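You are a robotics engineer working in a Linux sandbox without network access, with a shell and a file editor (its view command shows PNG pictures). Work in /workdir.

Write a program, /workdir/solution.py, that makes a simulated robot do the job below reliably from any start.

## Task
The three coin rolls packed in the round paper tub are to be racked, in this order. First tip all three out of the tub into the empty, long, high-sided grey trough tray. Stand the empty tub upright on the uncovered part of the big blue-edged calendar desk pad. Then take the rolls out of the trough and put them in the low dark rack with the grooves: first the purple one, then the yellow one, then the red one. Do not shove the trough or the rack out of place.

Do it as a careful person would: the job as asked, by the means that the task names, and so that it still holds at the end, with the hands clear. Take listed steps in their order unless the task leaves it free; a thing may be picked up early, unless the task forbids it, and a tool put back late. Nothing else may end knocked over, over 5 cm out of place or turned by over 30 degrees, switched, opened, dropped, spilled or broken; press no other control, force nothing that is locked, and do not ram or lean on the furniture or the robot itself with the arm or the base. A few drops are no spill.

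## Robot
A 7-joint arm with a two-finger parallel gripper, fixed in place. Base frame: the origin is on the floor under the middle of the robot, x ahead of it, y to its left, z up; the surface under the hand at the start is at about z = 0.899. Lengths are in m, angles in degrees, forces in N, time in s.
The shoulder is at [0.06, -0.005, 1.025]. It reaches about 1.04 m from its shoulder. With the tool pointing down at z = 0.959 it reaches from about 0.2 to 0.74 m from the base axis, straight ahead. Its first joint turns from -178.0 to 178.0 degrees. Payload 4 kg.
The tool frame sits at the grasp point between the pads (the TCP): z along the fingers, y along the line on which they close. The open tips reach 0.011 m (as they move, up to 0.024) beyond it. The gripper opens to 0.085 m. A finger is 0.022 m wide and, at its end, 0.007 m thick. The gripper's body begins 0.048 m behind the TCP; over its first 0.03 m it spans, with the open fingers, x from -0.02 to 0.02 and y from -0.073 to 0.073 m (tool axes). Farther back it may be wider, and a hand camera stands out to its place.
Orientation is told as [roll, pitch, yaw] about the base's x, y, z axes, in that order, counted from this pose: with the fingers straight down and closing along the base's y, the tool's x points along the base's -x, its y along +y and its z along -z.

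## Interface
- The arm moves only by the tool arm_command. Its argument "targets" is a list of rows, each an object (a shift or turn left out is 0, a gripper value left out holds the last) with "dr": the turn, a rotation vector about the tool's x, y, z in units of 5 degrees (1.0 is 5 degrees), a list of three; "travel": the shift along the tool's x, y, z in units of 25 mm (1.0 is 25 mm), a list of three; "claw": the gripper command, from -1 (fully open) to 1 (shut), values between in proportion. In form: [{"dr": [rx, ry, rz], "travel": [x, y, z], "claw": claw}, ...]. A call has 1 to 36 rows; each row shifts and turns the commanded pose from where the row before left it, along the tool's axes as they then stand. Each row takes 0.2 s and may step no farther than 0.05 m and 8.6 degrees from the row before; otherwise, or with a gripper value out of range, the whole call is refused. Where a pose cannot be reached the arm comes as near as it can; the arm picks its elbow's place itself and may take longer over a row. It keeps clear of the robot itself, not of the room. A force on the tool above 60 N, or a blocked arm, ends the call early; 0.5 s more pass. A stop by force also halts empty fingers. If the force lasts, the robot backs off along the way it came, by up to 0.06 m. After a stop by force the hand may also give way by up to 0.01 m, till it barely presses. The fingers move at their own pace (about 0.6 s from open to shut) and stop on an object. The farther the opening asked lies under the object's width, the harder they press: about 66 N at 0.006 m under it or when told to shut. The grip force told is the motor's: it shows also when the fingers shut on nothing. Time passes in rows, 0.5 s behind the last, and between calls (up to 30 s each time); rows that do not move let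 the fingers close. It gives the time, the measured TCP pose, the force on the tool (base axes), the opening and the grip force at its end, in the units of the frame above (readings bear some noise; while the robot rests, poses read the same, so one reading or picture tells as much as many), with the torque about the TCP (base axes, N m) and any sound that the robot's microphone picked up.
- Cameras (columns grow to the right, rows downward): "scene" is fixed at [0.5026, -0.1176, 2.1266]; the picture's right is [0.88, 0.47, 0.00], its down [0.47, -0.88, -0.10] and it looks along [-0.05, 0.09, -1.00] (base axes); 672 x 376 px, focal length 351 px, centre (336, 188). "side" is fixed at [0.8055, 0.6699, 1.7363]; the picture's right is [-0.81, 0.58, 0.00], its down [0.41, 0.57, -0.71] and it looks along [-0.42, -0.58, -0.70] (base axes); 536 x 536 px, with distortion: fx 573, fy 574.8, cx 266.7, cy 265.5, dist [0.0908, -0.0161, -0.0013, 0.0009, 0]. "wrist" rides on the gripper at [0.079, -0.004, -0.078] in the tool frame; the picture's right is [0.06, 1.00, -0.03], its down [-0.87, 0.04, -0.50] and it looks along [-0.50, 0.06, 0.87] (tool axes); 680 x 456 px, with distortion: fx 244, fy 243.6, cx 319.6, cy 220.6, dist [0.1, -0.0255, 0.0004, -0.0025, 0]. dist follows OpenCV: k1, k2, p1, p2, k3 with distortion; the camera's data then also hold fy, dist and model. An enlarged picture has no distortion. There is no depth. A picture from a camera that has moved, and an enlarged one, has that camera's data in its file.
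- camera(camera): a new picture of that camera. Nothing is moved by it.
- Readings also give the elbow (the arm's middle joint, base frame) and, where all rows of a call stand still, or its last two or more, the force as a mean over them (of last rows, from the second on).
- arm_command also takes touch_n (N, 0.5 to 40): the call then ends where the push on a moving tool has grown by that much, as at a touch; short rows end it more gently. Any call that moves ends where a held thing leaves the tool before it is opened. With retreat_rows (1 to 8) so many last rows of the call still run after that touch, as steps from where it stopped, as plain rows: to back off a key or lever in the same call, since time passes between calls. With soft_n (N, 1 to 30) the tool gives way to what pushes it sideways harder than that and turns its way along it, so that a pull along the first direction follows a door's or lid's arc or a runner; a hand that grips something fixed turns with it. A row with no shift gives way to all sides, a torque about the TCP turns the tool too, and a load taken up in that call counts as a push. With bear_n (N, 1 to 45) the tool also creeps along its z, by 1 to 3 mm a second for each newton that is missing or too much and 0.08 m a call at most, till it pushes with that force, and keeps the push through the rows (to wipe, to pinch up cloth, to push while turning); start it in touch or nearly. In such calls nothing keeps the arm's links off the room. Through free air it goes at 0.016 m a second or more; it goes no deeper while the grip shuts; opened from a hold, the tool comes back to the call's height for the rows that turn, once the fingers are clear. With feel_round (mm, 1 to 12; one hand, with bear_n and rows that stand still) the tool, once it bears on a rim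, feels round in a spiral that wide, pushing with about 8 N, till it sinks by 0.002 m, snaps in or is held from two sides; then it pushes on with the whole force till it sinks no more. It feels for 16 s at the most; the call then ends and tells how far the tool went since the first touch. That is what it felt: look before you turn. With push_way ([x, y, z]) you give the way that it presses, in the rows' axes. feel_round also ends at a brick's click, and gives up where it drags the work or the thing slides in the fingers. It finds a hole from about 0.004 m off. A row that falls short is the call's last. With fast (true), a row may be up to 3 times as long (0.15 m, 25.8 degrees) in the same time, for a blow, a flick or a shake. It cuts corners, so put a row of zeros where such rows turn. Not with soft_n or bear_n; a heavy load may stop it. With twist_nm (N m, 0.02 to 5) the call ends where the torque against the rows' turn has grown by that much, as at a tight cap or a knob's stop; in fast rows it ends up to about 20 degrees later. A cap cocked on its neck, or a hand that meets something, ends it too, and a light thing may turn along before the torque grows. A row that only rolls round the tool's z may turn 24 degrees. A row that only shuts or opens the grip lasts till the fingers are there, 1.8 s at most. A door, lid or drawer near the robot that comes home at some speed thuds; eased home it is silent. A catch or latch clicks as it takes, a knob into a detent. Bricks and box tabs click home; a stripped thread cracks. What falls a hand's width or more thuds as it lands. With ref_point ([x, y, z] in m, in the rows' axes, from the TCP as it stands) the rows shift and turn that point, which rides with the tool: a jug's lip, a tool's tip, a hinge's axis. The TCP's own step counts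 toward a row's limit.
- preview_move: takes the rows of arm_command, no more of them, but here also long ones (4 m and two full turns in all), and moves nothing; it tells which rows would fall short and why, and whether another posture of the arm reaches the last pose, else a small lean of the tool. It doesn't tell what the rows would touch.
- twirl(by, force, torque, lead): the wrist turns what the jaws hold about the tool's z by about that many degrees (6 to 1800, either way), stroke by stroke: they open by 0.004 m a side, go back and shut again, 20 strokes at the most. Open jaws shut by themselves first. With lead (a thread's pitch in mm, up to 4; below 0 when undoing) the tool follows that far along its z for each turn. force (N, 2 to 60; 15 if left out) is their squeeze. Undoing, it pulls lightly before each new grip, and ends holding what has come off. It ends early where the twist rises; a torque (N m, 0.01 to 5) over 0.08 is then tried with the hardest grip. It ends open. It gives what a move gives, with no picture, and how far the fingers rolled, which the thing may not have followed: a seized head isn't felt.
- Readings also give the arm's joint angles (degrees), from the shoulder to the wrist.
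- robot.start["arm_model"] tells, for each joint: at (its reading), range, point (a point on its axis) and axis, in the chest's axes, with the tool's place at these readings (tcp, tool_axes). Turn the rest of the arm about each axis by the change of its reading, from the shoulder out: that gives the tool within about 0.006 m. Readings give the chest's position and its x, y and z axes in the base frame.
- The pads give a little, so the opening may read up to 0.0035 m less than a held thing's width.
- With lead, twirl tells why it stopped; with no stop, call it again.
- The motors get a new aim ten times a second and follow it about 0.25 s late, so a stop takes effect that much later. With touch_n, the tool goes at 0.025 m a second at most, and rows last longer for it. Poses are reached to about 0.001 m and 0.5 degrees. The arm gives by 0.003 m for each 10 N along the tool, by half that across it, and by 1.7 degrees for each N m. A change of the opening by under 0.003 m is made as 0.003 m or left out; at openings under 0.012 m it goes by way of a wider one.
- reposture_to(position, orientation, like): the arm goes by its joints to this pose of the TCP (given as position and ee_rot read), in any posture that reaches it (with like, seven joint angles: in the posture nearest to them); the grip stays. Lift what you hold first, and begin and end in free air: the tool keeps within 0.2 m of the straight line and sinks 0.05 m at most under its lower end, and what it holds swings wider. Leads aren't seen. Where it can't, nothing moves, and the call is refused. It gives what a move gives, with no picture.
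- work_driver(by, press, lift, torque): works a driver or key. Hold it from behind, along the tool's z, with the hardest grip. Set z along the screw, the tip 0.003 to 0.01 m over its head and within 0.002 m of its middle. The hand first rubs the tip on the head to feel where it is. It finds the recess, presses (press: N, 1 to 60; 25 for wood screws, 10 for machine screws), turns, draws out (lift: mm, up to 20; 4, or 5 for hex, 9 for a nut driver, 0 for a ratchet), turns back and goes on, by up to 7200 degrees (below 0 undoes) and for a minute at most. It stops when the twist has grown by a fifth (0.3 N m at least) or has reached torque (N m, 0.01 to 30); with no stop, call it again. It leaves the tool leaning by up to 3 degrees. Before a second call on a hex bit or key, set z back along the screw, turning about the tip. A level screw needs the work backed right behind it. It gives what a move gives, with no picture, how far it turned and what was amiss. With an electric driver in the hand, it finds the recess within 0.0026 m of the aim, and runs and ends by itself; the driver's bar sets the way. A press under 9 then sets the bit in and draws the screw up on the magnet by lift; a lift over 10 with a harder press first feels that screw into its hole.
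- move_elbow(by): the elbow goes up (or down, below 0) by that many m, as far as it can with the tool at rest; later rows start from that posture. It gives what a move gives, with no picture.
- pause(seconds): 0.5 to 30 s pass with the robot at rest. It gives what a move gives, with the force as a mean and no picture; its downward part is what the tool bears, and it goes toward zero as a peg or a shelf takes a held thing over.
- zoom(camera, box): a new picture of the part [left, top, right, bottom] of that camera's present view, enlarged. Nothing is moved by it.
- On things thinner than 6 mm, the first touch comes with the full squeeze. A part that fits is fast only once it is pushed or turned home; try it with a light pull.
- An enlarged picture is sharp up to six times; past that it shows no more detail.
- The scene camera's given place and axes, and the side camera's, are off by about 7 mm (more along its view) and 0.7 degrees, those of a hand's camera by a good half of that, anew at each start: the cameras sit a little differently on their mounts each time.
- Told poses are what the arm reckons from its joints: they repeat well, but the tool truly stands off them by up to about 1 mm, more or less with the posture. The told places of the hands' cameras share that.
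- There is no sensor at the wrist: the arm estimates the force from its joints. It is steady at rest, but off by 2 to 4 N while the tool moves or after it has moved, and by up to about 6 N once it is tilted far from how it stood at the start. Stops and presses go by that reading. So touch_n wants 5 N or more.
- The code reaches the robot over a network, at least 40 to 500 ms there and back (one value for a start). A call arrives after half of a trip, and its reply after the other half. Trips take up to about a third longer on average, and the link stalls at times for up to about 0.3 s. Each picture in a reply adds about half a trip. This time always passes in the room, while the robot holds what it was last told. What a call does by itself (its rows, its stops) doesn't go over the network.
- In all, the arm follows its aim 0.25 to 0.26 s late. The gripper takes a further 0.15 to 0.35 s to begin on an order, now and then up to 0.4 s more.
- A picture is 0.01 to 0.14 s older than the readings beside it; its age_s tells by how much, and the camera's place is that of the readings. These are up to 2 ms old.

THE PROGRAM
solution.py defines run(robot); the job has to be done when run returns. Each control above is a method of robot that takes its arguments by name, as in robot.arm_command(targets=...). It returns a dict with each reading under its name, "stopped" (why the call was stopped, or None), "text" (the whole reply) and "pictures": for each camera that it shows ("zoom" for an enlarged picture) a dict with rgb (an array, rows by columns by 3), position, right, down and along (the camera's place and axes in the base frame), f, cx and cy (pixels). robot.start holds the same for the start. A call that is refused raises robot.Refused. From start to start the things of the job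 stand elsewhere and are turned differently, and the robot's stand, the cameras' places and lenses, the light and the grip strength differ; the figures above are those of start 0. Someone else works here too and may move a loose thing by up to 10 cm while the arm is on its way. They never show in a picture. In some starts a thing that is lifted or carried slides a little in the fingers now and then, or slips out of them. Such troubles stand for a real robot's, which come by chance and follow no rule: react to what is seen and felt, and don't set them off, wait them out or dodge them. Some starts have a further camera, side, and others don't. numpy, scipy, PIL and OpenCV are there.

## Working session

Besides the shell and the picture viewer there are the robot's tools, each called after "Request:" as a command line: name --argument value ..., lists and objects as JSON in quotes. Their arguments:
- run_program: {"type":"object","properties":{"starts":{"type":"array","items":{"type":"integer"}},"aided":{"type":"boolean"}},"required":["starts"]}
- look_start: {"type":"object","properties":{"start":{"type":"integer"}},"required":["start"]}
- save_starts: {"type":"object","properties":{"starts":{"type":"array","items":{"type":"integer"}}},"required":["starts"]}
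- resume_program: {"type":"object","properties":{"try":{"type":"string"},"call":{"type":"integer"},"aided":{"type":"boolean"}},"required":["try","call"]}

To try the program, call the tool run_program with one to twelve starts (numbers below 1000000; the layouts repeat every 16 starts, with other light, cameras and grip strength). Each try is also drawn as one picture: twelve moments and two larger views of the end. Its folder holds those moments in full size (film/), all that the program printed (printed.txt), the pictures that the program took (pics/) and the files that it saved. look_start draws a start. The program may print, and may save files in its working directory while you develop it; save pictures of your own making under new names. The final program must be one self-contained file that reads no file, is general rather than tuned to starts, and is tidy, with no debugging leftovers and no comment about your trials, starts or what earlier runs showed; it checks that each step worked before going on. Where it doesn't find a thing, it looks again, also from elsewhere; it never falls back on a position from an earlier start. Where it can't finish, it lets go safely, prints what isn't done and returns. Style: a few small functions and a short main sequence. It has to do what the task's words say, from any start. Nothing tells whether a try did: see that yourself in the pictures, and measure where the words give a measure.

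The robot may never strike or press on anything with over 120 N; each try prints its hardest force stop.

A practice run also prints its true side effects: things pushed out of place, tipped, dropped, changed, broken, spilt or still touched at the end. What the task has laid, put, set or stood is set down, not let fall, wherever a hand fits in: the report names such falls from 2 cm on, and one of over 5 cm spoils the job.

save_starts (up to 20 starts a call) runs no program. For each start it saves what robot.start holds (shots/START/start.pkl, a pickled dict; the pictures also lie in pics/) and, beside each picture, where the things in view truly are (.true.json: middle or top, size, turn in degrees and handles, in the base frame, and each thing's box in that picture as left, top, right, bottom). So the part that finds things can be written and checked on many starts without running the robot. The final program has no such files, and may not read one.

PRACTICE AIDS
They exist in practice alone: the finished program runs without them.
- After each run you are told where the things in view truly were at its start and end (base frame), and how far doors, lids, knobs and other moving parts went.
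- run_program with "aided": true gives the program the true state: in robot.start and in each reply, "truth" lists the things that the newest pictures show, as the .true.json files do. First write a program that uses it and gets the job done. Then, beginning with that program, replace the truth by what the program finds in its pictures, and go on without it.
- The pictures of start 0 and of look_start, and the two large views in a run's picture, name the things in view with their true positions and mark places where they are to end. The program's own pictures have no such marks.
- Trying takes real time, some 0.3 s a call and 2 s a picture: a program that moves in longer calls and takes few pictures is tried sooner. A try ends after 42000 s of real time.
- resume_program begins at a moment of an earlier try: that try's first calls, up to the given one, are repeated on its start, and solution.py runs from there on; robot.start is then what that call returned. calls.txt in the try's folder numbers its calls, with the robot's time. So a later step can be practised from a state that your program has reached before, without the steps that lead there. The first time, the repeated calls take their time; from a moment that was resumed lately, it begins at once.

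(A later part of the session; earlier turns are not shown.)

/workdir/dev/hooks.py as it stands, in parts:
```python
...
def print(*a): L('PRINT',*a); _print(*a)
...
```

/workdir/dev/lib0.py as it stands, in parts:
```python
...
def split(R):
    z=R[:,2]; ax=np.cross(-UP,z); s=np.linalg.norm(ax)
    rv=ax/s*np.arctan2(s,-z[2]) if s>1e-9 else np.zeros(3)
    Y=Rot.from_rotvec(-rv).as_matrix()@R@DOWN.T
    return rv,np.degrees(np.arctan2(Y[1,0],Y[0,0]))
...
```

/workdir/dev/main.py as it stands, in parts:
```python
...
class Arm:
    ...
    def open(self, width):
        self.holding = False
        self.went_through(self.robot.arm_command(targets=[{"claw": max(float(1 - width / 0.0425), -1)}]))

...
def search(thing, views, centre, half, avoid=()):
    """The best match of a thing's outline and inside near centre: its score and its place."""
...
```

Request:
resume_program --try "036_start61" --call 82 --aided true

```text
start 61: the program ran to its end; ended at 349 s after 122 calls; force stops 0; side effects: none; picture: runs/042_start61/film.png
truly, at the start (base frame, m): paper tub middle [0.447, 0.193, 0.931], turned -99.0 degrees; narrow tray middle [0.439, -0.038, 0.921], turned 1.0 degrees; desk pad top [0.442, 0.385, 0.899], turned -87.0 degrees; two euro coin roll middle [0.462, 0.191, 0.913], turned -99.0 degrees; coin roll tray middle [0.444, -0.43, 0.905], turned 80.0 degrees; one euro coin roll middle [0.43, 0.196, 0.912], turned 77.0 degrees; five cent coin roll middle [0.444, 0.194, 0.93], turned -100.0 degrees; player card middle [0.581, -0.009, 0.944], turned -87.0 degrees; ok key middle [0.591, 0.108, 0.93], slid to -0.0 (shut 0.0, open 0.002); pay out key middle [0.588, 0.16, 0.93], slid to -0.0 (shut 0.0, open 0.002); player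 card middle [0.617, -0.007, 0.944], turned -87.0 degrees; plus ten key middle [0.629, 0.11, 0.93], slid to -0.0 (shut 0.0, open 0.002); plus five key middle [0.626, 0.162, 0.93], slid to -0.0 (shut 0.0, open 0.002); player card middle [0.653, -0.005, 0.944], turned -87.0 degrees; zero key middle [0.576, -0.116, 0.916], slid to -0.0 (shut 0.0, open 0.002); one key middle [0.601, -0.114, 0.916], slid to -0.0 (shut 0.0, open 0.002)
truly, at the end (base frame, m): paper tub middle [0.449, 0.396, 0.934], turned -121.0 degrees; narrow tray middle [0.439, -0.039, 0.921], turned 1.0 degrees; desk pad top [0.442, 0.385, 0.899], turned -87.0 degrees; two euro coin roll middle [0.447, -0.417, 0.914], turned 170.0 degrees; coin roll tray middle [0.443, -0.433, 0.905], turned 80.0 degrees; one euro coin roll middle [0.439, -0.452, 0.913], turned -10.0 degrees; five cent coin roll middle [0.453, -0.373, 0.912], turned 170.0 degrees; ten euro banknote middle [0.616, -0.264, 0.901], its own corners [[0.556, -0.303, 0.901], [0.683, -0.292, 0.901], [0.677, -0.226, 0.901], [0.55, -0.236, 0.901]], 100% lying open; plus key middle [0.581, -0.199, 0.916], slid to -0.0 (shut 0.0, open 0.002); receipt pad middle [0.663, -0.516, 0.899], turned -103.0 degrees; minus key middle [0.607, -0.198, 0.916], slid to -0.0 (shut 0.0, open 0.002); equals key middle [0.579, -0.171, 0.916], slid to -0.0 (shut 0.0, open 0.002); three key middle [0.605, -0.17, 0.916], slid to -0.0 (shut 0.0, open 0.002); times key middle [0.632, -0.196, 0.916], slid to -0.0 (shut 0.0, open 0.002); comma key middle [0.577, -0.144, 0.916], slid to -0.0 (shut 0.0, open 0.002); bell button middle [0.621, -0.681, 0.956], slid to -0.0 (shut 0.0, open 0.005)
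truly, parts that move: ok key slides from 0 (shut) to 2 (open) mm: -0 at the start, -0 to -0 on the way, -0 at the end; pay out key slides from 0 (shut) to 2 (open) mm: -0 at the start, -0 to -0 on the way, -0 at the end; plus ten key slides from 0 (shut) to 2 (open) mm: -0 at the start, -0 to -0 on the way, -0 at the end; plus five key slides from 0 (shut) to 2 (open) mm: -0 at the start, -0 to -0 on the way, -0 at the end; zero key slides from 0 (shut) to 2 (open) mm: -0 at the start, -0 to -0 on the way, -0 at the end; one key slides from 0 (shut) to 2 (open) mm: -0 at the start, -0 to -0 on the way, -0 at the end; comma key slides from 0 (shut) to 2 (open) mm: -0 at the start, -0 to -0 on the way, -0 at the end; equals key slides from 0 (shut) to 2 (open) mm: -0 at the start, -0 to -0 on the way, -0 at the end
```

```bash
cd /workdir; for d in runs/0[1-4]*; do [ -f $d/log.txt ] && grep -q "NUDGED DROP" $d/log.txt && continue; [ -f $d/log.txt ] && grep -B2 "left the tool" $d/log.txt | grep -v "^--" | sed "s#^#$(basename $d) #" | sed 's/ q \[[^]]*\]//' | cut -c1-150 | grep "moved\|STOP\|tub in"; done | tail -70
```

```text
012_start13 STOPPED stopped in row 1: the held thing left the tool; the commanded pose is now the measured one
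017_start26  92.8     moved tub [0.382, 0.026, 1.006] -> [0.454, 0.291, 0.946] yaw -107.0 tilt 0
017_start26  92.8   #27 arm_co 14 [0.4013, 0.3185, 1.0367] w 0.0 F [0.9, 1.3, -2.9] STOP stopped in row 13: the held thing left the tool; the commande
019_start46 122.7   #46 arm_co 5 [0.4116, -0.0243, 0.984] w 0.0 F [0.0, -1.7, -0.6] STOP stopped in row 5: the held thing left the tool; the commanded
022_start45  67.9     moved yellow [0.41, -0.031, 0.951] -> [0.422, -0.015, 0.916] yaw -24.0 tilt 0
022_start45  67.9     moved red [0.418, -0.052, 0.951] -> [0.416, -0.032, 0.931] yaw 166.0 tilt 17
022_start45  67.9   #26 arm_co 15 [0.4029, -0.0021, 1.0466] w 0.0 F [2.2, -0.3, 2.2] STOP stopped in row 14: the held thing left the tool; the command
022_start45 121.3     moved yellow [0.414, -0.005, 0.938] -> [0.423, 0.052, 0.916] yaw -169.0 tilt 30
022_start45 121.3     moved red [0.428, -0.023, 0.944] -> [0.412, 0.069, 0.929] yaw 5.0 tilt 61
022_start45 121.3   #42 arm_co 19 [0.4018, 0.003, 1.0504] w 0.0 F [2.0, -1.5, -0.3] STOP stopped in row 19: the held thing left the tool; the commande
022_start45 268.8     moved yellow [0.423, -0.04, 0.941] -> [0.457, 0.01, 0.92] yaw 159.0 tilt 105
022_start45 268.8     moved red [0.426, -0.04, 0.963] -> [0.455, -0.023, 0.913] yaw -42.0 tilt 148
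022_start45 268.8   #99 arm_co 15 [0.4024, -0.0074, 1.0537] w 0.0 F [3.0, -0.6, 1.2] STOP stopped in row 13: the held thing left the tool; the command
023_start45  61.8     moved yellow [0.404, 0.169, 0.985] -> [0.408, 0.172, 0.912] yaw 104.0 tilt 0
023_start45  61.8     moved red [0.426, 0.174, 0.989] -> [0.424, 0.183, 0.925] yaw -80.0 tilt 8
023_start45  61.8   #10 arm_co 13 [0.4091, 0.1631, 1.027] w 0.0 F [-0.1, -2.1, -2.6] STOP stopped in row 11: the held thing left the tool; the command
024_start44  81.5     moved tub [0.414, -0.029, 1.017] -> [0.492, 0.371, 0.939] yaw -120.0 tilt 1
024_start44  81.5   #30 arm_co 15 [0.4508, 0.4064, 0.9967] w 0.0 g 42 F [-1.7, -1.6, 0.4] STOP stopped in row 15: the held thing left the tool; the co
030_start60  56.3     moved yellow [0.479, 0.177, 0.916] -> [0.447, 0.159, 0.916] yaw 110.0 tilt 29
030_start60  56.3     moved red [0.492, 0.173, 0.938] -> [0.467, 0.157, 0.928] yaw 115.0 tilt 10
030_start60  56.3   #23 arm_co 6 [0.4561, 0.1537, 1.0457] w 0.0 g 61 F [0.7, -1.2, 1.3] STOP stopped in row 6: the held thing left the tool; the comma
030_start60 199.4     moved yellow [0.425, -0.124, 0.916] -> [0.425, -0.083, 0.916] yaw 2.0 tilt 84
030_start60 199.4   #88 arm_co 5 [0.4246, -0.1192, 0.9924] w 0.0487 g 2 F [-0.2, -1.1, -0.3] STOP stopped in row 5: the held thing left the tool; the 
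030_start60 284.4     moved red [0.425, -0.148, 0.979] -> [0.488, -0.284, 0.911] yaw -56.0 tilt 52
030_start60 284.4   #124 arm_co 26 [0.4996, -0.303, 0.9912] w 0.0171 g 2 F [0.5, -3.1, -0.9] STOP stopped in row 11: the held thing left the tool; the
035_start70 125.5     moved purple [0.356, -0.152, 0.918] -> [0.358, -0.145, 0.918] yaw -19.0 tilt 64
035_start70 125.5   #52 arm_co 5 [0.3558, -0.1517, 0.9816] w 0.0403 g 3 F [-0.1, 0.2, -0.3] STOP stopped in row 5: the held thing left the tool; the c
036_start61 158.1     moved purple [0.443, -0.151, 0.975] -> [0.453, -0.256, 0.91] yaw 178.0 tilt 23
036_start61 158.1   #67 arm_co 10 [0.4627, -0.2657, 0.9883] w 0.0 g 22 F [0.3, 1.4, 0.2] STOP stopped in row 5: the held thing left the tool; the comm
036_start61 181.8     moved purple [0.452, -0.256, 0.975] -> [0.448, -0.338, 0.914] yaw 170.0 tilt 168
036_start61 181.8   #82 arm_co 6 [0.447, -0.3799, 0.9874] w 0.0351 g 3 F [0.7, 1.6, -0.1] STOP stopped in row 5: the held thing left the tool; the com
036_start73 170.0     moved yellow [0.468, -0.104, 0.967] -> [0.517, -0.269, 0.908] yaw -2.0 tilt 150
036_start73 170.0   #73 arm_co 14 [0.5186, -0.3347, 0.9829] w 0.0 g 59 F [-2.4, 0.3, -0.7] STOP stopped in row 10: the held thing left the tool; the c
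036_start73 196.6   #89 arm_co 1 [0.518, -0.1465, 0.9295] w 0.0 g 55 F [-1.9, 0.6, 0.1] STOP stopped in row 1: the held thing left the tool; the comma
036_start81 208.5     moved red [0.442, -0.195, 0.913] -> [0.441, -0.2, 0.913] yaw 173.0 tilt 70
036_start81 208.5   #109 arm_co 5 [0.441, -0.1957, 0.9893] w 0.0412 g 3 F [-0.3, 0.2, 0.1] STOP stopped in row 5: the held thing left the tool; the co
```

```bash
cd /workdir/dev; cat plan.py; cat main.py hooks.py p10.py plan.py > ../solution.py
```

```text
PLAN=[((.496,-.624),[('take_tub',1,1,1),('carry_over_groove',1,1,1),('carry_over_groove',4,1,1)]),
((.416,-.57),[('empty_tub',1,1,1),('carry_over_groove',2,1,.9),('carry_over_groove',4,1,.8)]),
((.421,-.557),[('stand_tub',1,1,1),('carry_over_groove',1,1,.7),('carry_over_groove',4,1,.9)]),
((.405,-.419),[('stand_tub',1,1,.5),('carry_over_groove',3,1,.6)]),
((.382,-.561),[('empty_tub',1,1,.5),('carry_over_groove',2,1,.5)]),
((.511,-.576),[('tip_out',1,1,.7)]),
]
```

Request:
run_program --starts '[146,147,148,149,150,151]' --aided true

```text
start 146: the program ran to its end; ended at 445 s after 295 calls; force stops 0; side effects: roll was dropped, not set down; two euro coin roll was let fall 5 cm into its place; five cent coin roll was let fall 5 cm into its place; picture: runs/043_start146/film.png
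truly, at the start (base frame, m): paper tub middle [0.537, 0.134, 0.925], turned -85.0 degrees; narrow tray middle [0.483, -0.114, 0.914], turned 5.0 degrees; desk pad top [0.545, 0.324, 0.893], turned -89.0 degrees; two euro coin roll middle [0.551, 0.135, 0.907], turned 95.0 degrees; coin roll tray middle [0.496, -0.624, 0.899], turned 108.0 degrees; one euro coin roll middle [0.524, 0.132, 0.906], turned 95.0 degrees; five cent coin roll middle [0.535, 0.133, 0.925], turned -85.0 degrees; player card middle [0.63, -0.094, 0.938], turned -79.0 degrees; player card middle [0.666, -0.087, 0.938], turned -79.0 degrees; zero key middle [0.653, -0.183, 0.909], slid to -0.0 (shut 0.0, open 0.002); comma key middle [0.653, -0.211, 0.909], slid to -0.0 (shut 0.0, open 0.002); equals key middle [0.653, -0.239, 0.909], slid to -0.0 (shut 0.0, open 0.002); player card middle [0.701, -0.08, 0.938], turned -79.0 degrees; one key middle [0.679, -0.183, 0.909], slid to -0.0 (shut 0.0, open 0.002); plus key middle [0.653, -0.267, 0.909], slid to -0.0 (shut 0.0, open 0.002); two key middle [0.679, -0.211, 0.909], slid to -0.0 (shut 0.0, open 0.002)
truly, at the end (base frame, m): paper tub middle [0.579, 0.335, 0.928], turned -124.0 degrees; narrow tray middle [0.483, -0.116, 0.914], turned 5.0 degrees; desk pad top [0.545, 0.324, 0.893], turned -89.0 degrees; two euro coin roll middle [0.481, -0.569, 0.907], turned 18.0 degrees; coin roll tray middle [0.497, -0.626, 0.899], turned 108.0 degrees; one euro coin roll middle [0.468, -0.539, 0.906], turned 18.0 degrees; five cent coin roll middle [0.489, -0.602, 0.905], turned -162.0 degrees; receipt pad middle [0.667, -0.597, 0.893], turned -71.0 degrees; bell button middle [0.67, -0.75, 0.95], slid to -0.0 (shut 0.0, open 0.005); desk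 bell middle [0.67, -0.75, 0.915], turned -89.0 degrees; ink pad middle [0.799, -0.759, 0.898], turned -89.0 degrees; rubber stamp middle [0.814, -0.644, 0.929], turned -81.0 degrees; ten euro banknote middle [0.686, -0.334, 0.895], its own corners [[0.624, -0.37, 0.894], [0.75, -0.365, 0.894], [0.748, -0.298, 0.894], [0.621, -0.303, 0.894]], 100% lying open; plus key middle [0.653, -0.267, 0.909], slid to -0.0 (shut 0.0, open 0.002)
truly, parts that move: zero key slides from 0 (shut) to 2 (open) mm: -0 at the start, -0 to -0 on the way, -0 at the end; comma key slides from 0 (shut) to 2 (open) mm: -0 at the start, -0 to -0 on the way, -0 at the end; equals key slides from 0 (shut) to 2 (open) mm: -0 at the start, -0 to -0 on the way, -0 at the end; one key slides from 0 (shut) to 2 (open) mm: -0 at the start, -0 to -0 on the way, -0 at the end; plus key slides from 0 (shut) to 2 (open) mm: -0 at the start, -0 to -0 on the way, -0 at the end; two key slides from 0 (shut) to 2 (open) mm: -0 at the start, -0 to -0 on the way, -0 at the end; pay out key slides from 0 (shut) to 2 (open) mm: -0 at the start, -0 to -0 on the way, -0 at the end; plus five key slides from 0 (shut) to 2 (open) mm: -0 at the start, -0 to -0 on the way, -0 at the end

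start 147: the program ran to its end; ended at 446 s after 319 calls; force stops 0; side effects: none; picture: runs/043_start147/film.png
truly, at the start (base frame, m): paper tub middle [0.535, 0.14, 0.938], turned -99.0 degrees; narrow tray middle [0.482, -0.081, 0.927], turned -6.0 degrees; desk pad top [0.56, 0.327, 0.906], turned -95.0 degrees; two euro coin roll middle [0.553, 0.137, 0.92], turned 86.0 degrees; coin roll tray middle [0.416, -0.57, 0.912], turned 71.0 degrees; one euro coin roll middle [0.522, 0.142, 0.919], turned 81.0 degrees; five cent coin roll middle [0.535, 0.14, 0.936], turned -95.0 degrees; equals key middle [0.61, -0.244, 0.922], slid to -0.0 (shut 0.0, open 0.002); plus key middle [0.607, -0.272, 0.922], slid to -0.0 (shut 0.0, open 0.002); comma key middle [0.612, -0.216, 0.922], slid to -0.0 (shut 0.0, open 0.002); zero key middle [0.615, -0.188, 0.922], slid to -0.0 (shut 0.0, open 0.002); three key middle [0.636, -0.246, 0.922], slid to -0.0 (shut 0.0, open 0.002); minus key middle [0.633, -0.274, 0.922], slid to -0.0 (shut 0.0, open 0.002); player card middle [0.626, -0.076, 0.951], turned -95.0 degrees; two key middle [0.638, -0.218, 0.922], slid to -0.0 (shut 0.0, open 0.002); one key middle [0.641, -0.19, 0.922], slid to -0.0 (shut 0.0, open 0.002)
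truly, at the end (base frame, m): paper tub middle [0.565, 0.351, 0.941], turned 164.0 degrees; narrow tray middle [0.471, -0.08, 0.927], turned -11.0 degrees; desk pad top [0.56, 0.327, 0.906], turned -95.0 degrees; two euro coin roll middle [0.434, -0.516, 0.92], turned 160.0 degrees; coin roll tray middle [0.418, -0.566, 0.912], turned 71.0 degrees; one euro coin roll middle [0.426, -0.551, 0.919], turned -19.0 degrees; five cent coin roll middle [0.45, -0.479, 0.918], turned 161.0 degrees; bell button middle [0.574, -0.754, 0.963], slid to -0.0 (shut 0.0, open 0.005); receipt pad middle [0.622, -0.633, 0.906], turned -83.0 degrees; desk bell middle [0.574, -0.754, 0.928], turned -95.0 degrees; ten euro banknote middle [0.633, -0.341, 0.908], its own corners [[0.567, -0.371, 0.907], [0.694, -0.379, 0.907], [0.698, -0.312, 0.907], [0.572, -0.304, 0.907]], 100% lying open; plus key middle [0.607, -0.272, 0.922], slid to -0.0 (shut 0.0, open 0.002); rubber stamp middle [0.728, -0.663, 0.942], turned -87.0 degrees; minus key middle [0.633, -0.274, 0.922], slid to -0.0 (shut 0.0, open 0.002); equals key middle [0.61, -0.244, 0.922], slid to -0.0 (shut 0.0, open 0.002); ink pad middle [0.702, -0.776, 0.911], turned -95.0 degrees
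truly, parts that move: equals key slides from 0 (shut) to 2 (open) mm: -0 at the start, -0 to -0 on the way, -0 at the end; plus key slides from 0 (shut) to 2 (open) mm: -0 at the start, -0 to -0 on the way, -0 at the end; comma key slides from 0 (shut) to 2 (open) mm: -0 at the start, -0 to -0 on the way, -0 at the end; zero key slides from 0 (shut) to 2 (open) mm: -0 at the start, -0 to -0 on the way, -0 at the end; three key slides from 0 (shut) to 2 (open) mm: -0 at the start, -0 to -0 on the way, -0 at the end; minus key slides from 0 (shut) to 2 (open) mm: -0 at the start, -0 to -0 on the way, -0 at the end; two key slides from 0 (shut) to 2 (open) mm: -0 at the start, -0 to -0 on the way, -0 at the end; one key slides from 0 (shut) to 2 (open) mm: -0 at the start, -0 to -0 on the way, -0 at the end

start 148: the program ran to its end; ended at 421 s after 318 calls; force stops 0; side effects: none; picture: runs/043_start148/film.png
truly, at the start (base frame, m): paper tub middle [0.503, 0.128, 0.943], turned -79.0 degrees; narrow tray middle [0.47, -0.11, 0.932], turned -2.0 degrees; desk pad top [0.502, 0.314, 0.911], turned -90.0 degrees; two euro coin roll middle [0.516, 0.13, 0.925], turned 101.0 degrees; coin roll tray middle [0.421, -0.557, 0.917], turned -78.0 degrees; one euro coin roll middle [0.49, 0.125, 0.924], turned 101.0 degrees; five cent coin roll middle [0.502, 0.127, 0.943], turned 100.0 degrees; player card middle [0.608, -0.077, 0.956], turned -91.0 degrees; ok key middle [0.633, 0.028, 0.941], slid to -0.0 (shut 0.0, open 0.002); pay out key middle [0.633, 0.08, 0.941], slid to -0.0 (shut 0.0, open 0.002); player card middle [0.644, -0.078, 0.956], turned -91.0 degrees; plus ten key middle [0.671, 0.028, 0.941], slid to -0.0 (shut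 0.0, open 0.002); plus five key middle [0.671, 0.08, 0.941], slid to -0.0 (shut 0.0, open 0.002); player card middle [0.68, -0.079, 0.956], turned -91.0 degrees
truly, at the end (base frame, m): paper tub middle [0.517, 0.316, 0.946], turned -161.0 degrees; narrow tray middle [0.47, -0.113, 0.932], turned -2.0 degrees; desk pad top [0.502, 0.314, 0.911], turned -90.0 degrees; two euro coin roll middle [0.409, -0.508, 0.925], turned 12.0 degrees; coin roll tray middle [0.418, -0.562, 0.917], turned -77.0 degrees; one euro coin roll middle [0.417, -0.544, 0.924], turned 13.0 degrees; five cent coin roll middle [0.405, -0.471, 0.923], turned 12.0 degrees; receipt pad middle [0.627, -0.545, 0.911], turned -64.0 degrees; bell button middle [0.615, -0.761, 0.968], slid to -0.0 (shut 0.0, open 0.005); desk bell middle [0.615, -0.761, 0.933], turned -90.0 degrees; ten euro banknote middle [0.636, -0.345, 0.913], its own corners [[0.573, -0.38, 0.912], [0.7, -0.377, 0.912], [0.698, -0.31, 0.912], [0.571, -0.313, 0.912]], 100% lying open; plus key middle [0.604, -0.278, 0.927], slid to -0.0 (shut 0.0, open 0.002); minus key middle [0.63, -0.278, 0.927], slid to -0.0 (shut 0.0, open 0.002); equals key middle [0.604, -0.25, 0.927], slid to -0.0 (shut 0.0, open 0.002); rubber stamp middle [0.76, -0.656, 0.947], turned -82.0 degrees; times key middle [0.656, -0.278, 0.927], slid to -0.0 (shut 0.0, open 0.002)
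truly, parts that move: ok key slides from 0 (shut) to 2 (open) mm: -0 at the start, -0 to -0 on the way, -0 at the end; pay out key slides from 0 (shut) to 2 (open) mm: -0 at the start, -0 to -0 on the way, -0 at the end; plus ten key slides from 0 (shut) to 2 (open) mm: -0 at the start, -0 to -0 on the way, -0 at the end; plus five key slides from 0 (shut) to 2 (open) mm: -0 at the start, -0 to -0 on the way, -0 at the end; zero key slides from 0 (shut) to 2 (open) mm: -0 at the start, -0 to -0 on the way, -0 at the end; comma key slides from 0 (shut) to 2 (open) mm: -0 at the start, -0 to -0 on the way, -0 at the end; one key slides from 0 (shut) to 2 (open) mm: -0 at the start, -0 to -0 on the way, -0 at the end; equals key slides from 0 (shut) to 2 (open) mm: -0 at the start, -0 to -0 on the way, -0 at the end

start 149: the program ran to its end; ended at 313 s after 224 calls; force stops 0; side effects: none; picture: runs/043_start149/film.png
truly, at the start (base frame, m): paper tub middle [0.499, 0.175, 0.93], turned -83.0 degrees; narrow tray middle [0.398, -0.088, 0.92], turned -177.0 degrees; desk pad top [0.501, 0.358, 0.898], turned -93.0 degrees; two euro coin roll middle [0.513, 0.173, 0.912], turned 95.0 degrees; coin roll tray middle [0.405, -0.419, 0.904], turned -102.0 degrees; one euro coin roll middle [0.486, 0.173, 0.911], turned 97.0 degrees; five cent coin roll middle [0.495, 0.177, 0.932], turned 90.0 degrees; player card middle [0.594, -0.049, 0.943], turned -93.0 degrees; ok key middle [0.617, 0.065, 0.929], slid to -0.0 (shut 0.0, open 0.002); player card middle [0.63, -0.051, 0.943], turned -93.0 degrees; pay out key middle [0.62, 0.117, 0.929], slid to -0.0 (shut 0.0, open 0.002); zero key middle [0.566, -0.145, 0.915], slid to -0.0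 (shut 0.0, open 0.002); plus ten key middle [0.655, 0.063, 0.929], slid to -0.0 (shut 0.0, open 0.002); player card middle [0.666, -0.053, 0.943], turned -93.0 degrees; comma key middle [0.563, -0.173, 0.915], slid to -0.0 (shut 0.0, open 0.002); plus five key middle [0.658, 0.115, 0.929], slid to -0.0 (shut 0.0, open 0.002)
truly, at the end (base frame, m): paper tub middle [0.507, 0.376, 0.933], turned -168.0 degrees; narrow tray middle [0.397, -0.089, 0.92], turned -177.0 degrees; desk pad top [0.501, 0.358, 0.898], turned -93.0 degrees; two euro coin roll middle [0.407, -0.397, 0.913], turned -12.0 degrees; coin roll tray middle [0.405, -0.419, 0.904], turned -102.0 degrees; one euro coin roll middle [0.399, -0.437, 0.912], turned -12.0 degrees; five cent coin roll middle [0.415, -0.363, 0.91], turned -12.0 degrees; plus key middle [0.557, -0.229, 0.915], slid to -0.0 (shut 0.0, open 0.002); ten euro banknote middle [0.6, -0.307, 0.9], its own corners [[0.535, -0.339, 0.9], [0.662, -0.342, 0.9], [0.664, -0.275, 0.9], [0.537, -0.272, 0.9]], 100% lying open; minus key middle [0.583, -0.232, 0.915], slid to -0.0 (shut 0.0, open 0.002); equals key middle [0.56, -0.201, 0.915], slid to -0.0 (shut 0.0, open 0.002); three key middle [0.586, -0.204, 0.915], slid to -0.0 (shut 0.0, open 0.002); times key middle [0.609, -0.235, 0.915], slid to -0.0 (shut 0.0, open 0.002); comma key middle [0.563, -0.173, 0.915], slid to -0.0 (shut 0.0, open 0.002); receipt pad middle [0.593, -0.6, 0.898], turned -139.0 degrees; six key middle [0.612, -0.207, 0.915], slid to -0.0 (shut 0.0, open 0.002)
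truly, parts that move: ok key slides from 0 (shut) to 2 (open) mm: -0 at the start, -0 to -0 on the way, -0 at the end; pay out key slides from 0 (shut) to 2 (open) mm: -0 at the start, -0 to -0 on the way, -0 at the end; zero key slides from 0 (shut) to 2 (open) mm: -0 at the start, -0 to -0 on the way, -0 at the end; plus ten key slides from 0 (shut) to 2 (open) mm: -0 at the start, -0 to -0 on the way, -0 at the end; comma key slides from 0 (shut) to 2 (open) mm: -0 at the start, -0 to -0 on the way, -0 at the end; plus five key slides from 0 (shut) to 2 (open) mm: -0 at the start, -0 to -0 on the way, -0 at the end; equals key slides from 0 (shut) to 2 (open) mm: -0 at the start, -0 to -0 on the way, -0 at the end; plus key slides from 0 (shut) to 2 (open) mm: -0 at the start, -0 to -0 on the way, -0 at the end

start 150: the program ran to its end; ended at 301 s after 230 calls; force stops 0; side effects: none; picture: runs/043_start150/film.png
truly, at the start (base frame, m): paper tub middle [0.524, 0.119, 0.935], turned -86.0 degrees; narrow tray middle [0.345, -0.193, 0.925], turned -16.0 degrees; desk pad top [0.54, 0.303, 0.903], turned -97.0 degrees; two euro coin roll middle [0.538, 0.12, 0.917], turned 94.0 degrees; coin roll tray middle [0.382, -0.561, 0.909], turned 98.0 degrees; one euro coin roll middle [0.511, 0.118, 0.916], turned 94.0 degrees; five cent coin roll middle [0.522, 0.119, 0.935], turned -86.0 degrees; plus key middle [0.553, -0.294, 0.92], slid to -0.0 (shut 0.0, open 0.002); equals key middle [0.556, -0.266, 0.92], slid to -0.0 (shut 0.0, open 0.002); comma key middle [0.558, -0.238, 0.92], slid to -0.0 (shut 0.0, open 0.002); zero key middle [0.561, -0.21, 0.92], slid to -0.0 (shut 0.0, open 0.002); minus key middle [0.579,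 -0.296, 0.92], slid to -0.0 (shut 0.0, open 0.002); three key middle [0.582, -0.268, 0.92], slid to -0.0 (shut 0.0, open 0.002); two key middle [0.584, -0.241, 0.92], slid to -0.0 (shut 0.0, open 0.002); one key middle [0.587, -0.213, 0.92], slid to -0.0 (shut 0.0, open 0.002); times key middle [0.605, -0.299, 0.92], slid to -0.0 (shut 0.0, open 0.002)
truly, at the end (base frame, m): paper tub middle [0.562, 0.3, 0.938], turned -135.0 degrees; narrow tray middle [0.345, -0.193, 0.925], turned -16.0 degrees; desk pad top [0.54, 0.303, 0.903], turned -97.0 degrees; two euro coin roll middle [0.378, -0.545, 0.918], turned 8.0 degrees; coin roll tray middle [0.382, -0.561, 0.909], turned 98.0 degrees; one euro coin roll middle [0.374, -0.509, 0.917], turned 8.0 degrees; five cent coin roll middle [0.381, -0.574, 0.916], turned -172.0 degrees; receipt pad middle [0.575, -0.588, 0.903], turned -141.0 degrees; desk bell middle [0.524, -0.778, 0.926], turned -97.0 degrees; ten euro banknote middle [0.594, -0.368, 0.905], its own corners [[0.528, -0.395, 0.905], [0.654, -0.407, 0.905], [0.661, -0.34, 0.905], [0.534, -0.328, 0.905]], 100% lying open; plus key middle [0.553, -0.294, 0.92], slid to -0.0 (shut 0.0, open 0.002); rubber stamp middle [0.681, -0.692, 0.939], turned -89.0 degrees; minus key middle [0.579, -0.296, 0.92], slid to -0.0 (shut 0.0, open 0.002); equals key middle [0.556, -0.266, 0.92], slid to -0.0 (shut 0.0, open 0.002); ink pad middle [0.652, -0.804, 0.909], turned -97.0 degrees; times key middle [0.605, -0.299, 0.92], slid to -0.0 (shut 0.0, open 0.002)
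truly, parts that move: plus key slides from 0 (shut) to 2 (open) mm: -0 at the start, -0 to -0 on the way, -0 at the end; equals key slides from 0 (shut) to 2 (open) mm: -0 at the start, -0 to -0 on the way, -0 at the end; comma key slides from 0 (shut) to 2 (open) mm: -0 at the start, -0 to -0 on the way, -0 at the end; zero key slides from 0 (shut) to 2 (open) mm: -0 at the start, -0 to -0 on the way, -0 at the end; minus key slides from 0 (shut) to 2 (open) mm: -0 at the start, -0 to -0 on the way, -0 at the end; three key slides from 0 (shut) to 2 (open) mm: -0 at the start, -0 to -0 on the way, -0 at the end; two key slides from 0 (shut) to 2 (open) mm: -0 at the start, -0 to -0 on the way, -0 at the end; one key slides from 0 (shut) to 2 (open) mm: -0 at the start, -0 to -0 on the way, -0 at the end

start 151: the program ran to its end; ended at 333 s after 237 calls; force stops 0; side effects: none; picture: runs/043_start151/film.png
truly, at the start (base frame, m): paper tub middle [0.477, 0.179, 0.929], turned -84.0 degrees; narrow tray middle [0.393, -0.056, 0.919], turned 8.0 degrees; desk pad top [0.452, 0.367, 0.898], turned -83.0 degrees; two euro coin roll middle [0.491, 0.181, 0.911], turned 95.0 degrees; coin roll tray middle [0.511, -0.576, 0.904], turned -85.0 degrees; one euro coin roll middle [0.46, 0.176, 0.91], turned 95.0 degrees; five cent coin roll middle [0.473, 0.179, 0.929], turned -85.0 degrees; player card middle [0.57, -0.027, 0.942], turned -77.0 degrees; player card middle [0.605, -0.019, 0.942], turned -77.0 degrees; ok key middle [0.615, 0.098, 0.928], slid to -0.0 (shut 0.0, open 0.002); player card middle [0.64, -0.011, 0.942], turned -77.0 degrees; pay out key middle [0.609, 0.15, 0.928], slid to -0.0 (shut 0.0, open 0.002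); zero key middle [0.589, -0.126, 0.914], slid to -0.0 (shut 0.0, open 0.002); card rack middle [0.638, -0.011, 0.908], turned -77.0 degrees; plus ten key middle [0.653, 0.103, 0.928], slid to -0.0 (shut 0.0, open 0.002); player card middle [0.675, -0.003, 0.942], turned -77.0 degrees
truly, at the end (base frame, m): paper tub middle [0.467, 0.364, 0.932], turned 51.0 degrees; narrow tray middle [0.393, -0.058, 0.919], turned 8.0 degrees; desk pad top [0.452, 0.367, 0.898], turned -83.0 degrees; two euro coin roll middle [0.51, -0.556, 0.912], turned -175.0 degrees; coin roll tray middle [0.511, -0.577, 0.904], turned -85.0 degrees; one euro coin roll middle [0.506, -0.515, 0.911], turned -175.0 degrees; five cent coin roll middle [0.504, -0.486, 0.91], turned -175.0 degrees; bell button middle [0.688, -0.688, 0.954], slid to -0.0 (shut 0.0, open 0.005); desk bell middle [0.688, -0.688, 0.92], turned -83.0 degrees; receipt pad middle [0.696, -0.478, 0.898], turned -113.0 degrees; rubber stamp middle [0.82, -0.567, 0.934], turned -75.0 degrees; ink pad middle [0.818, -0.683, 0.903], turned -83.0 degrees; ten euro banknote middle [0.661, -0.272, 0.899], its own corners [[0.603, -0.314, 0.899], [0.728, -0.296, 0.899], [0.719, -0.23, 0.899], [0.593, -0.248, 0.899]], 100% lying open; plus key middle [0.602, -0.209, 0.914], slid to -0.0 (shut 0.0, open 0.002); minus key middle [0.628, -0.205, 0.914], slid to -0.0 (shut 0.0, open 0.002); banknote tray middle [0.733, -0.264, 0.902], turned -83.0 degrees
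truly, parts that move: ok key slides from 0 (shut) to 2 (open) mm: -0 at the start, -0 to -0 on the way, -0 at the end; pay out key slides from 0 (shut) to 2 (open) mm: -0 at the start, -0 to -0 on the way, -0 at the end; zero key slides from 0 (shut) to 2 (open) mm: -0 at the start, -0 to -0 on the way, -0 at the end; plus ten key slides from 0 (shut) to 2 (open) mm: -0 at the start, -0 to -0 on the way, -0 at the end; plus five key slides from 0 (shut) to 2 (open) mm: -0 at the start, -0 to -0 on the way, -0 at the end; comma key slides from 0 (shut) to 2 (open) mm: -0 at the start, -0 to -0 on the way, -0 at the end; equals key slides from 0 (shut) to 2 (open) mm: -0 at the start, -0 to -0 on the way, -0 at the end; one key slides from 0 (shut) to 2 (open) mm: -0 at the start, -0 to -0 on the way, -0 at the end
```

```bash
cd /workdir; python dev/sm.py 043 | grep -v "E grasps\|E roll" | cut -c1-170
```

```text
== 043_start146
 68.5 NUDGED DROP take_tub 1 1 1
201.4 NUDGED DROP carry_over_groove 1 1 1
296.9     moved yellow [0.49, -0.244, 0.906] -> [0.491, -0.249, 0.906] yaw 6.0 tilt 54
296.9   #186 arm_co 5 [0.4893, -0.2443, 0.9824] w 0.0385 g 3 F [1.3, -0.1, 0.0] STOP stopped in row 5: the held thing left the tool; the commanded pose is now the measure
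384.8 NUDGED DROP carry_over_groove 4 1 1
444.8 real 426 grip 22 tilts 0 1 0 3 3 80 114 6 9 9 9 refused 0 previews 18 {'trough': (2.6, 0.88), 'tub': (1.2, 1.0), 'rack': (2.2, 1.0), 'roll1': (0.9, 0.97), 'roll2': 
== 043_start147
 76.6 NUDGED DROP empty_tub 1 1 1
130.5     moved trough [0.481, -0.081, 0.927] -> [0.483, -0.085, 0.927] yaw -6.0 tilt 0
240.7     moved trough [0.485, -0.086, 0.927] -> [0.479, -0.081, 0.927] yaw -9.0 tilt 0
245.4     moved trough [0.477, -0.081, 0.927] -> [0.471, -0.08, 0.927] yaw -11.0 tilt 0
245.4 NUDGED yellow
275.8 NUDGED yellow
307.1 NUDGED DROP carry_over_groove 2 1 0.9
397.5 NUDGED DROP carry_over_groove 4 1 0.8
437.2     moved rack [0.417, -0.57, 0.912] -> [0.418, -0.566, 0.912] yaw 71.0 tilt 0
445.7 real 448 grip 84 tilts 1 4 4 1 1 1 80 114 3 3 3 3 refused 0 previews 14 {'trough': (2.0, 0.82), 'tub': (0.5, 1.0), 'rack': (1.9, 1.0), 'roll1': (1.5, 0.83), 'roll2'
== 043_start148
 86.4 NUDGED DROP stand_tub 1 1 1
176.6 NUDGED DROP carry_over_groove 1 1 0.7
177.9     moved rack [0.421, -0.557, 0.917] -> [0.421, -0.563, 0.917] yaw -78.0 tilt 0
265.9 NUDGED yellow
340.3     moved red [0.465, -0.202, 0.923] -> [0.465, -0.217, 0.923] yaw -1.0 tilt 55
340.3   #255 arm_co 5 [0.4641, -0.2033, 0.9972] w 0.018 g 0 F [-1.0, 0.0, -1.4] STOP stopped in row 5: the held thing left the tool; the commanded pose is now the measure
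371.8 NUDGED DROP carry_over_groove 4 1 0.9
420.7 real 439 grip 78 tilts 0 1 5 80 113 9 13 1 1 1 1 1 refused 0 previews 3 {'trough': (1.6, 0.96), 'tub': (1.9, 0.96), 'rack': (0.8, 1.0), 'roll1': (2.1, 0.69), 'roll2
== 043_start149
 87.1 NUDGED DROP stand_tub 1 1 0.5
261.2 NUDGED DROP carry_over_groove 3 1 0.6
313.3 real 344 grip 60 tilts 0 0 2 80 114 2 2 3 3 3 3 3 refused 0 previews 2 {'trough': (2.5, 0.94), 'tub': (2.0, 1.0), 'rack': (1.7, 1.0), 'roll1': (2.1, 0.97), 'roll2':
== 043_start150
 62.8 NUDGED DROP empty_tub 1 1 0.5
214.2 NUDGED DROP carry_over_groove 2 1 0.5
301.1 real 313 grip 78 tilts 1 5 9 0 0 0 81 113 1 1 1 1 refused 5 previews 1 {'trough': (1.7, 0.95), 'tub': (0.8, 1.0), 'rack': (0.5, 1.0), 'roll1': (1.3, 0.92), 'roll2':
== 043_start151
 42.5 E refine trough 0.99 err [-5.6 -0.9] -0.8
 73.1 NUDGED DROP tip_out 1 1 0.7
 80.9 E refine trough 0.87 err [-5.5  1.8] -1.1
190.6 E refine trough 0.96 err [-5.9  0.2] -1.3
239.6 E refine trough 0.98 err [-5.5  0.6] -0.9
290.0 E refine trough 0.98 err [-5.5 -0.1] -0.9
332.7 real 362 grip 76 tilts 1 0 1 58 1 1 1 81 113 1 1 1 1 refused 5 previews 11 {'trough': (5.9, 0.87), 'tub': (1.8, 0.76), 'rack': (1.0, 0.97), 'roll1': (1.2, 0.97), 'r
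```

View /workdir/runs/043_start147/film.png

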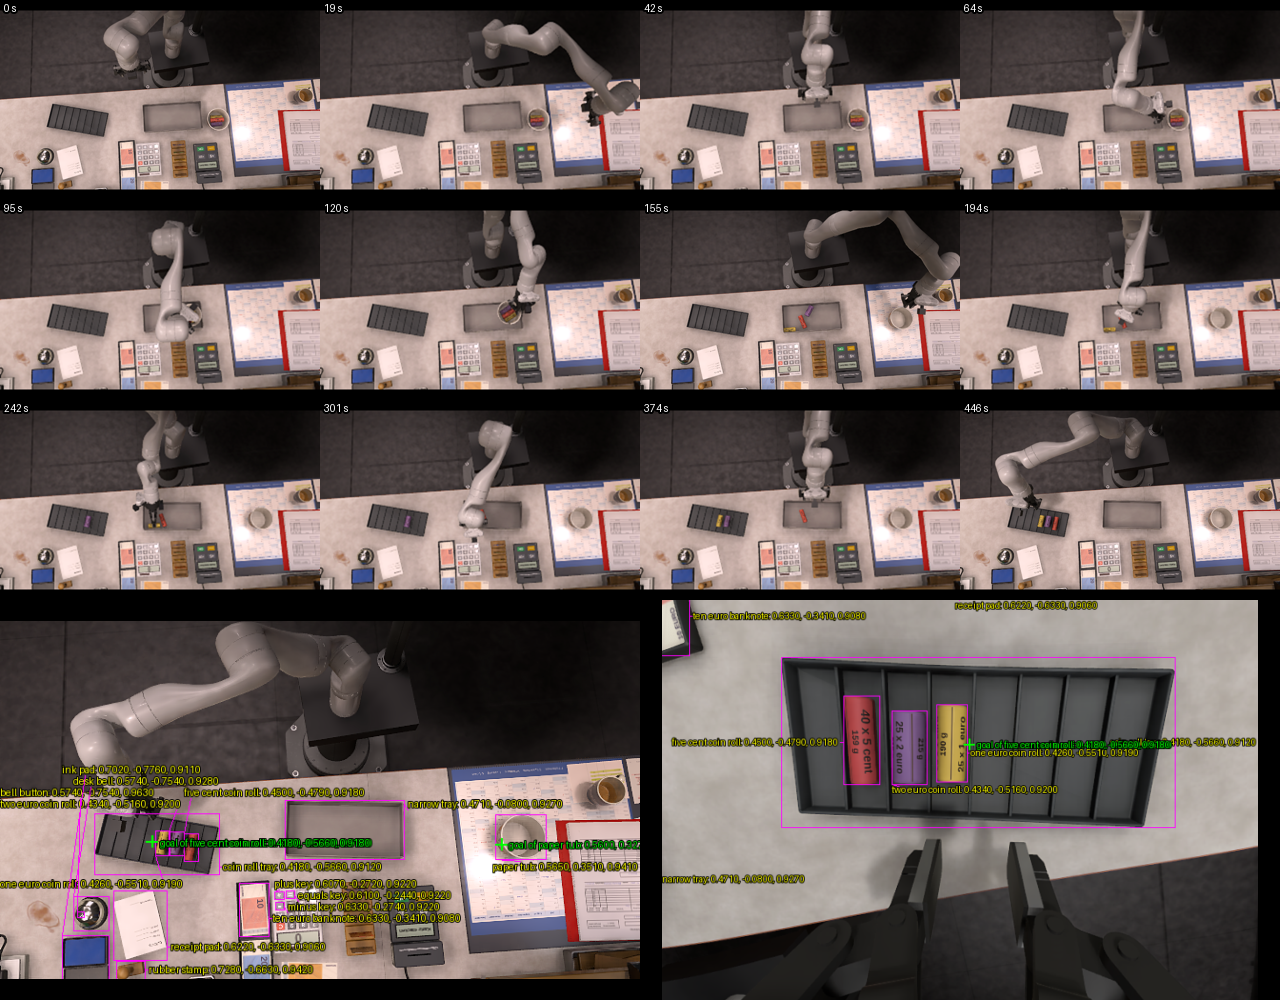

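```bash
cd /workdir; python - <<'E'
import glob,re,numpy as np
for d in sorted(glob.glob('runs/0[1-4]*')):
    try: t=open(d+'/log.txt').read()
    except: continue
    if 'NUDGED DROP' in t: continue
    for l in t.split('\n'):
        m=re.search(r'moved (trough|rack) \[(.*?)\] -> \[(.*?)\]',l)
        if m:
            a,b=(np.array([float(x) for x in m[i].split(',')]) for i in (2,3))
            if np.linalg.norm(a-b)>0.014: print(d[5:],l[:110])
        if 'not still' in l or 'not spotted' in l: print(d[5:],l[:100])
E
ls runs | wc -l
```

```text
016_start16 109.4     moved trough [0.403, -0.002, 0.924] -> [0.438, -0.058, 0.924] yaw 7.0 tilt 0
016_start16 145.0     moved trough [0.438, -0.058, 0.924] -> [0.441, -0.072, 0.924] yaw 7.0 tilt 0
017_start26  74.3     moved trough [0.393, -0.018, 0.933] -> [0.392, -0.039, 0.933] yaw 97.0 tilt 0
017_start26  79.1     moved trough [0.392, -0.039, 0.933] -> [0.392, -0.016, 0.933] yaw 100.0 tilt 0
022_start37 157.7     moved trough [0.398, -0.089, 0.92] -> [0.415, -0.088, 0.92] yaw -176.0 tilt 0
022_start37 191.2     moved trough [0.415, -0.088, 0.92] -> [0.434, -0.088, 0.92] yaw -175.0 tilt 0
022_start37 223.2     moved trough [0.434, -0.088, 0.92] -> [0.449, -0.086, 0.92] yaw -173.0 tilt 0
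022_start39 156.5     moved trough [0.393, -0.059, 0.919] -> [0.378, -0.077, 0.919] yaw 15.0 tilt 0
022_start45 116.7     moved trough [0.432, -0.041, 0.921] -> [0.429, -0.017, 0.921] yaw 0.0 tilt 0
022_start45 268.8     moved trough [0.439, -0.019, 0.921] -> [0.421, -0.013, 0.921] yaw -2.0 tilt 0
023_start45  87.5     moved trough [0.439, -0.043, 0.921] -> [0.437, -0.111, 0.921] yaw -2.0 tilt 0
028_start45 333.3     moved trough [0.441, -0.04, 0.921] -> [0.445, -0.025, 0.921] yaw 0.0 tilt 0
028_start45 353.5     moved trough [0.445, -0.025, 0.921] -> [0.45, -0.01, 0.921] yaw 0.0 tilt 0
028_start45 374.9     moved trough [0.451, -0.009, 0.921] -> [0.455, 0.007, 0.921] yaw 1.0 tilt 0
028_start45 395.7     moved trough [0.455, 0.007, 0.921] -> [0.46, 0.024, 0.921] yaw 1.0 tilt 0
032_start51  59.1 NUDGED? not still there: trough
032_start51 103.6 NUDGED? not still there: trough
032_start51 172.6 NUDGED? not still there: rack
032_start51 225.6 NUDGED? not still there: rack
032_start52 159.6 NUDGED? not still there: rack
032_start53 184.7 NUDGED? not still there: rack
032_start59 117.1 NUDGED? not still there: rack
032_start59 168.6 NUDGED? not still there: rack
034_start50 305.4 NUDGED? not still there: rack
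042_start61 195.3 NUDGED? not spotted rack 0.6801470588235294
118
```

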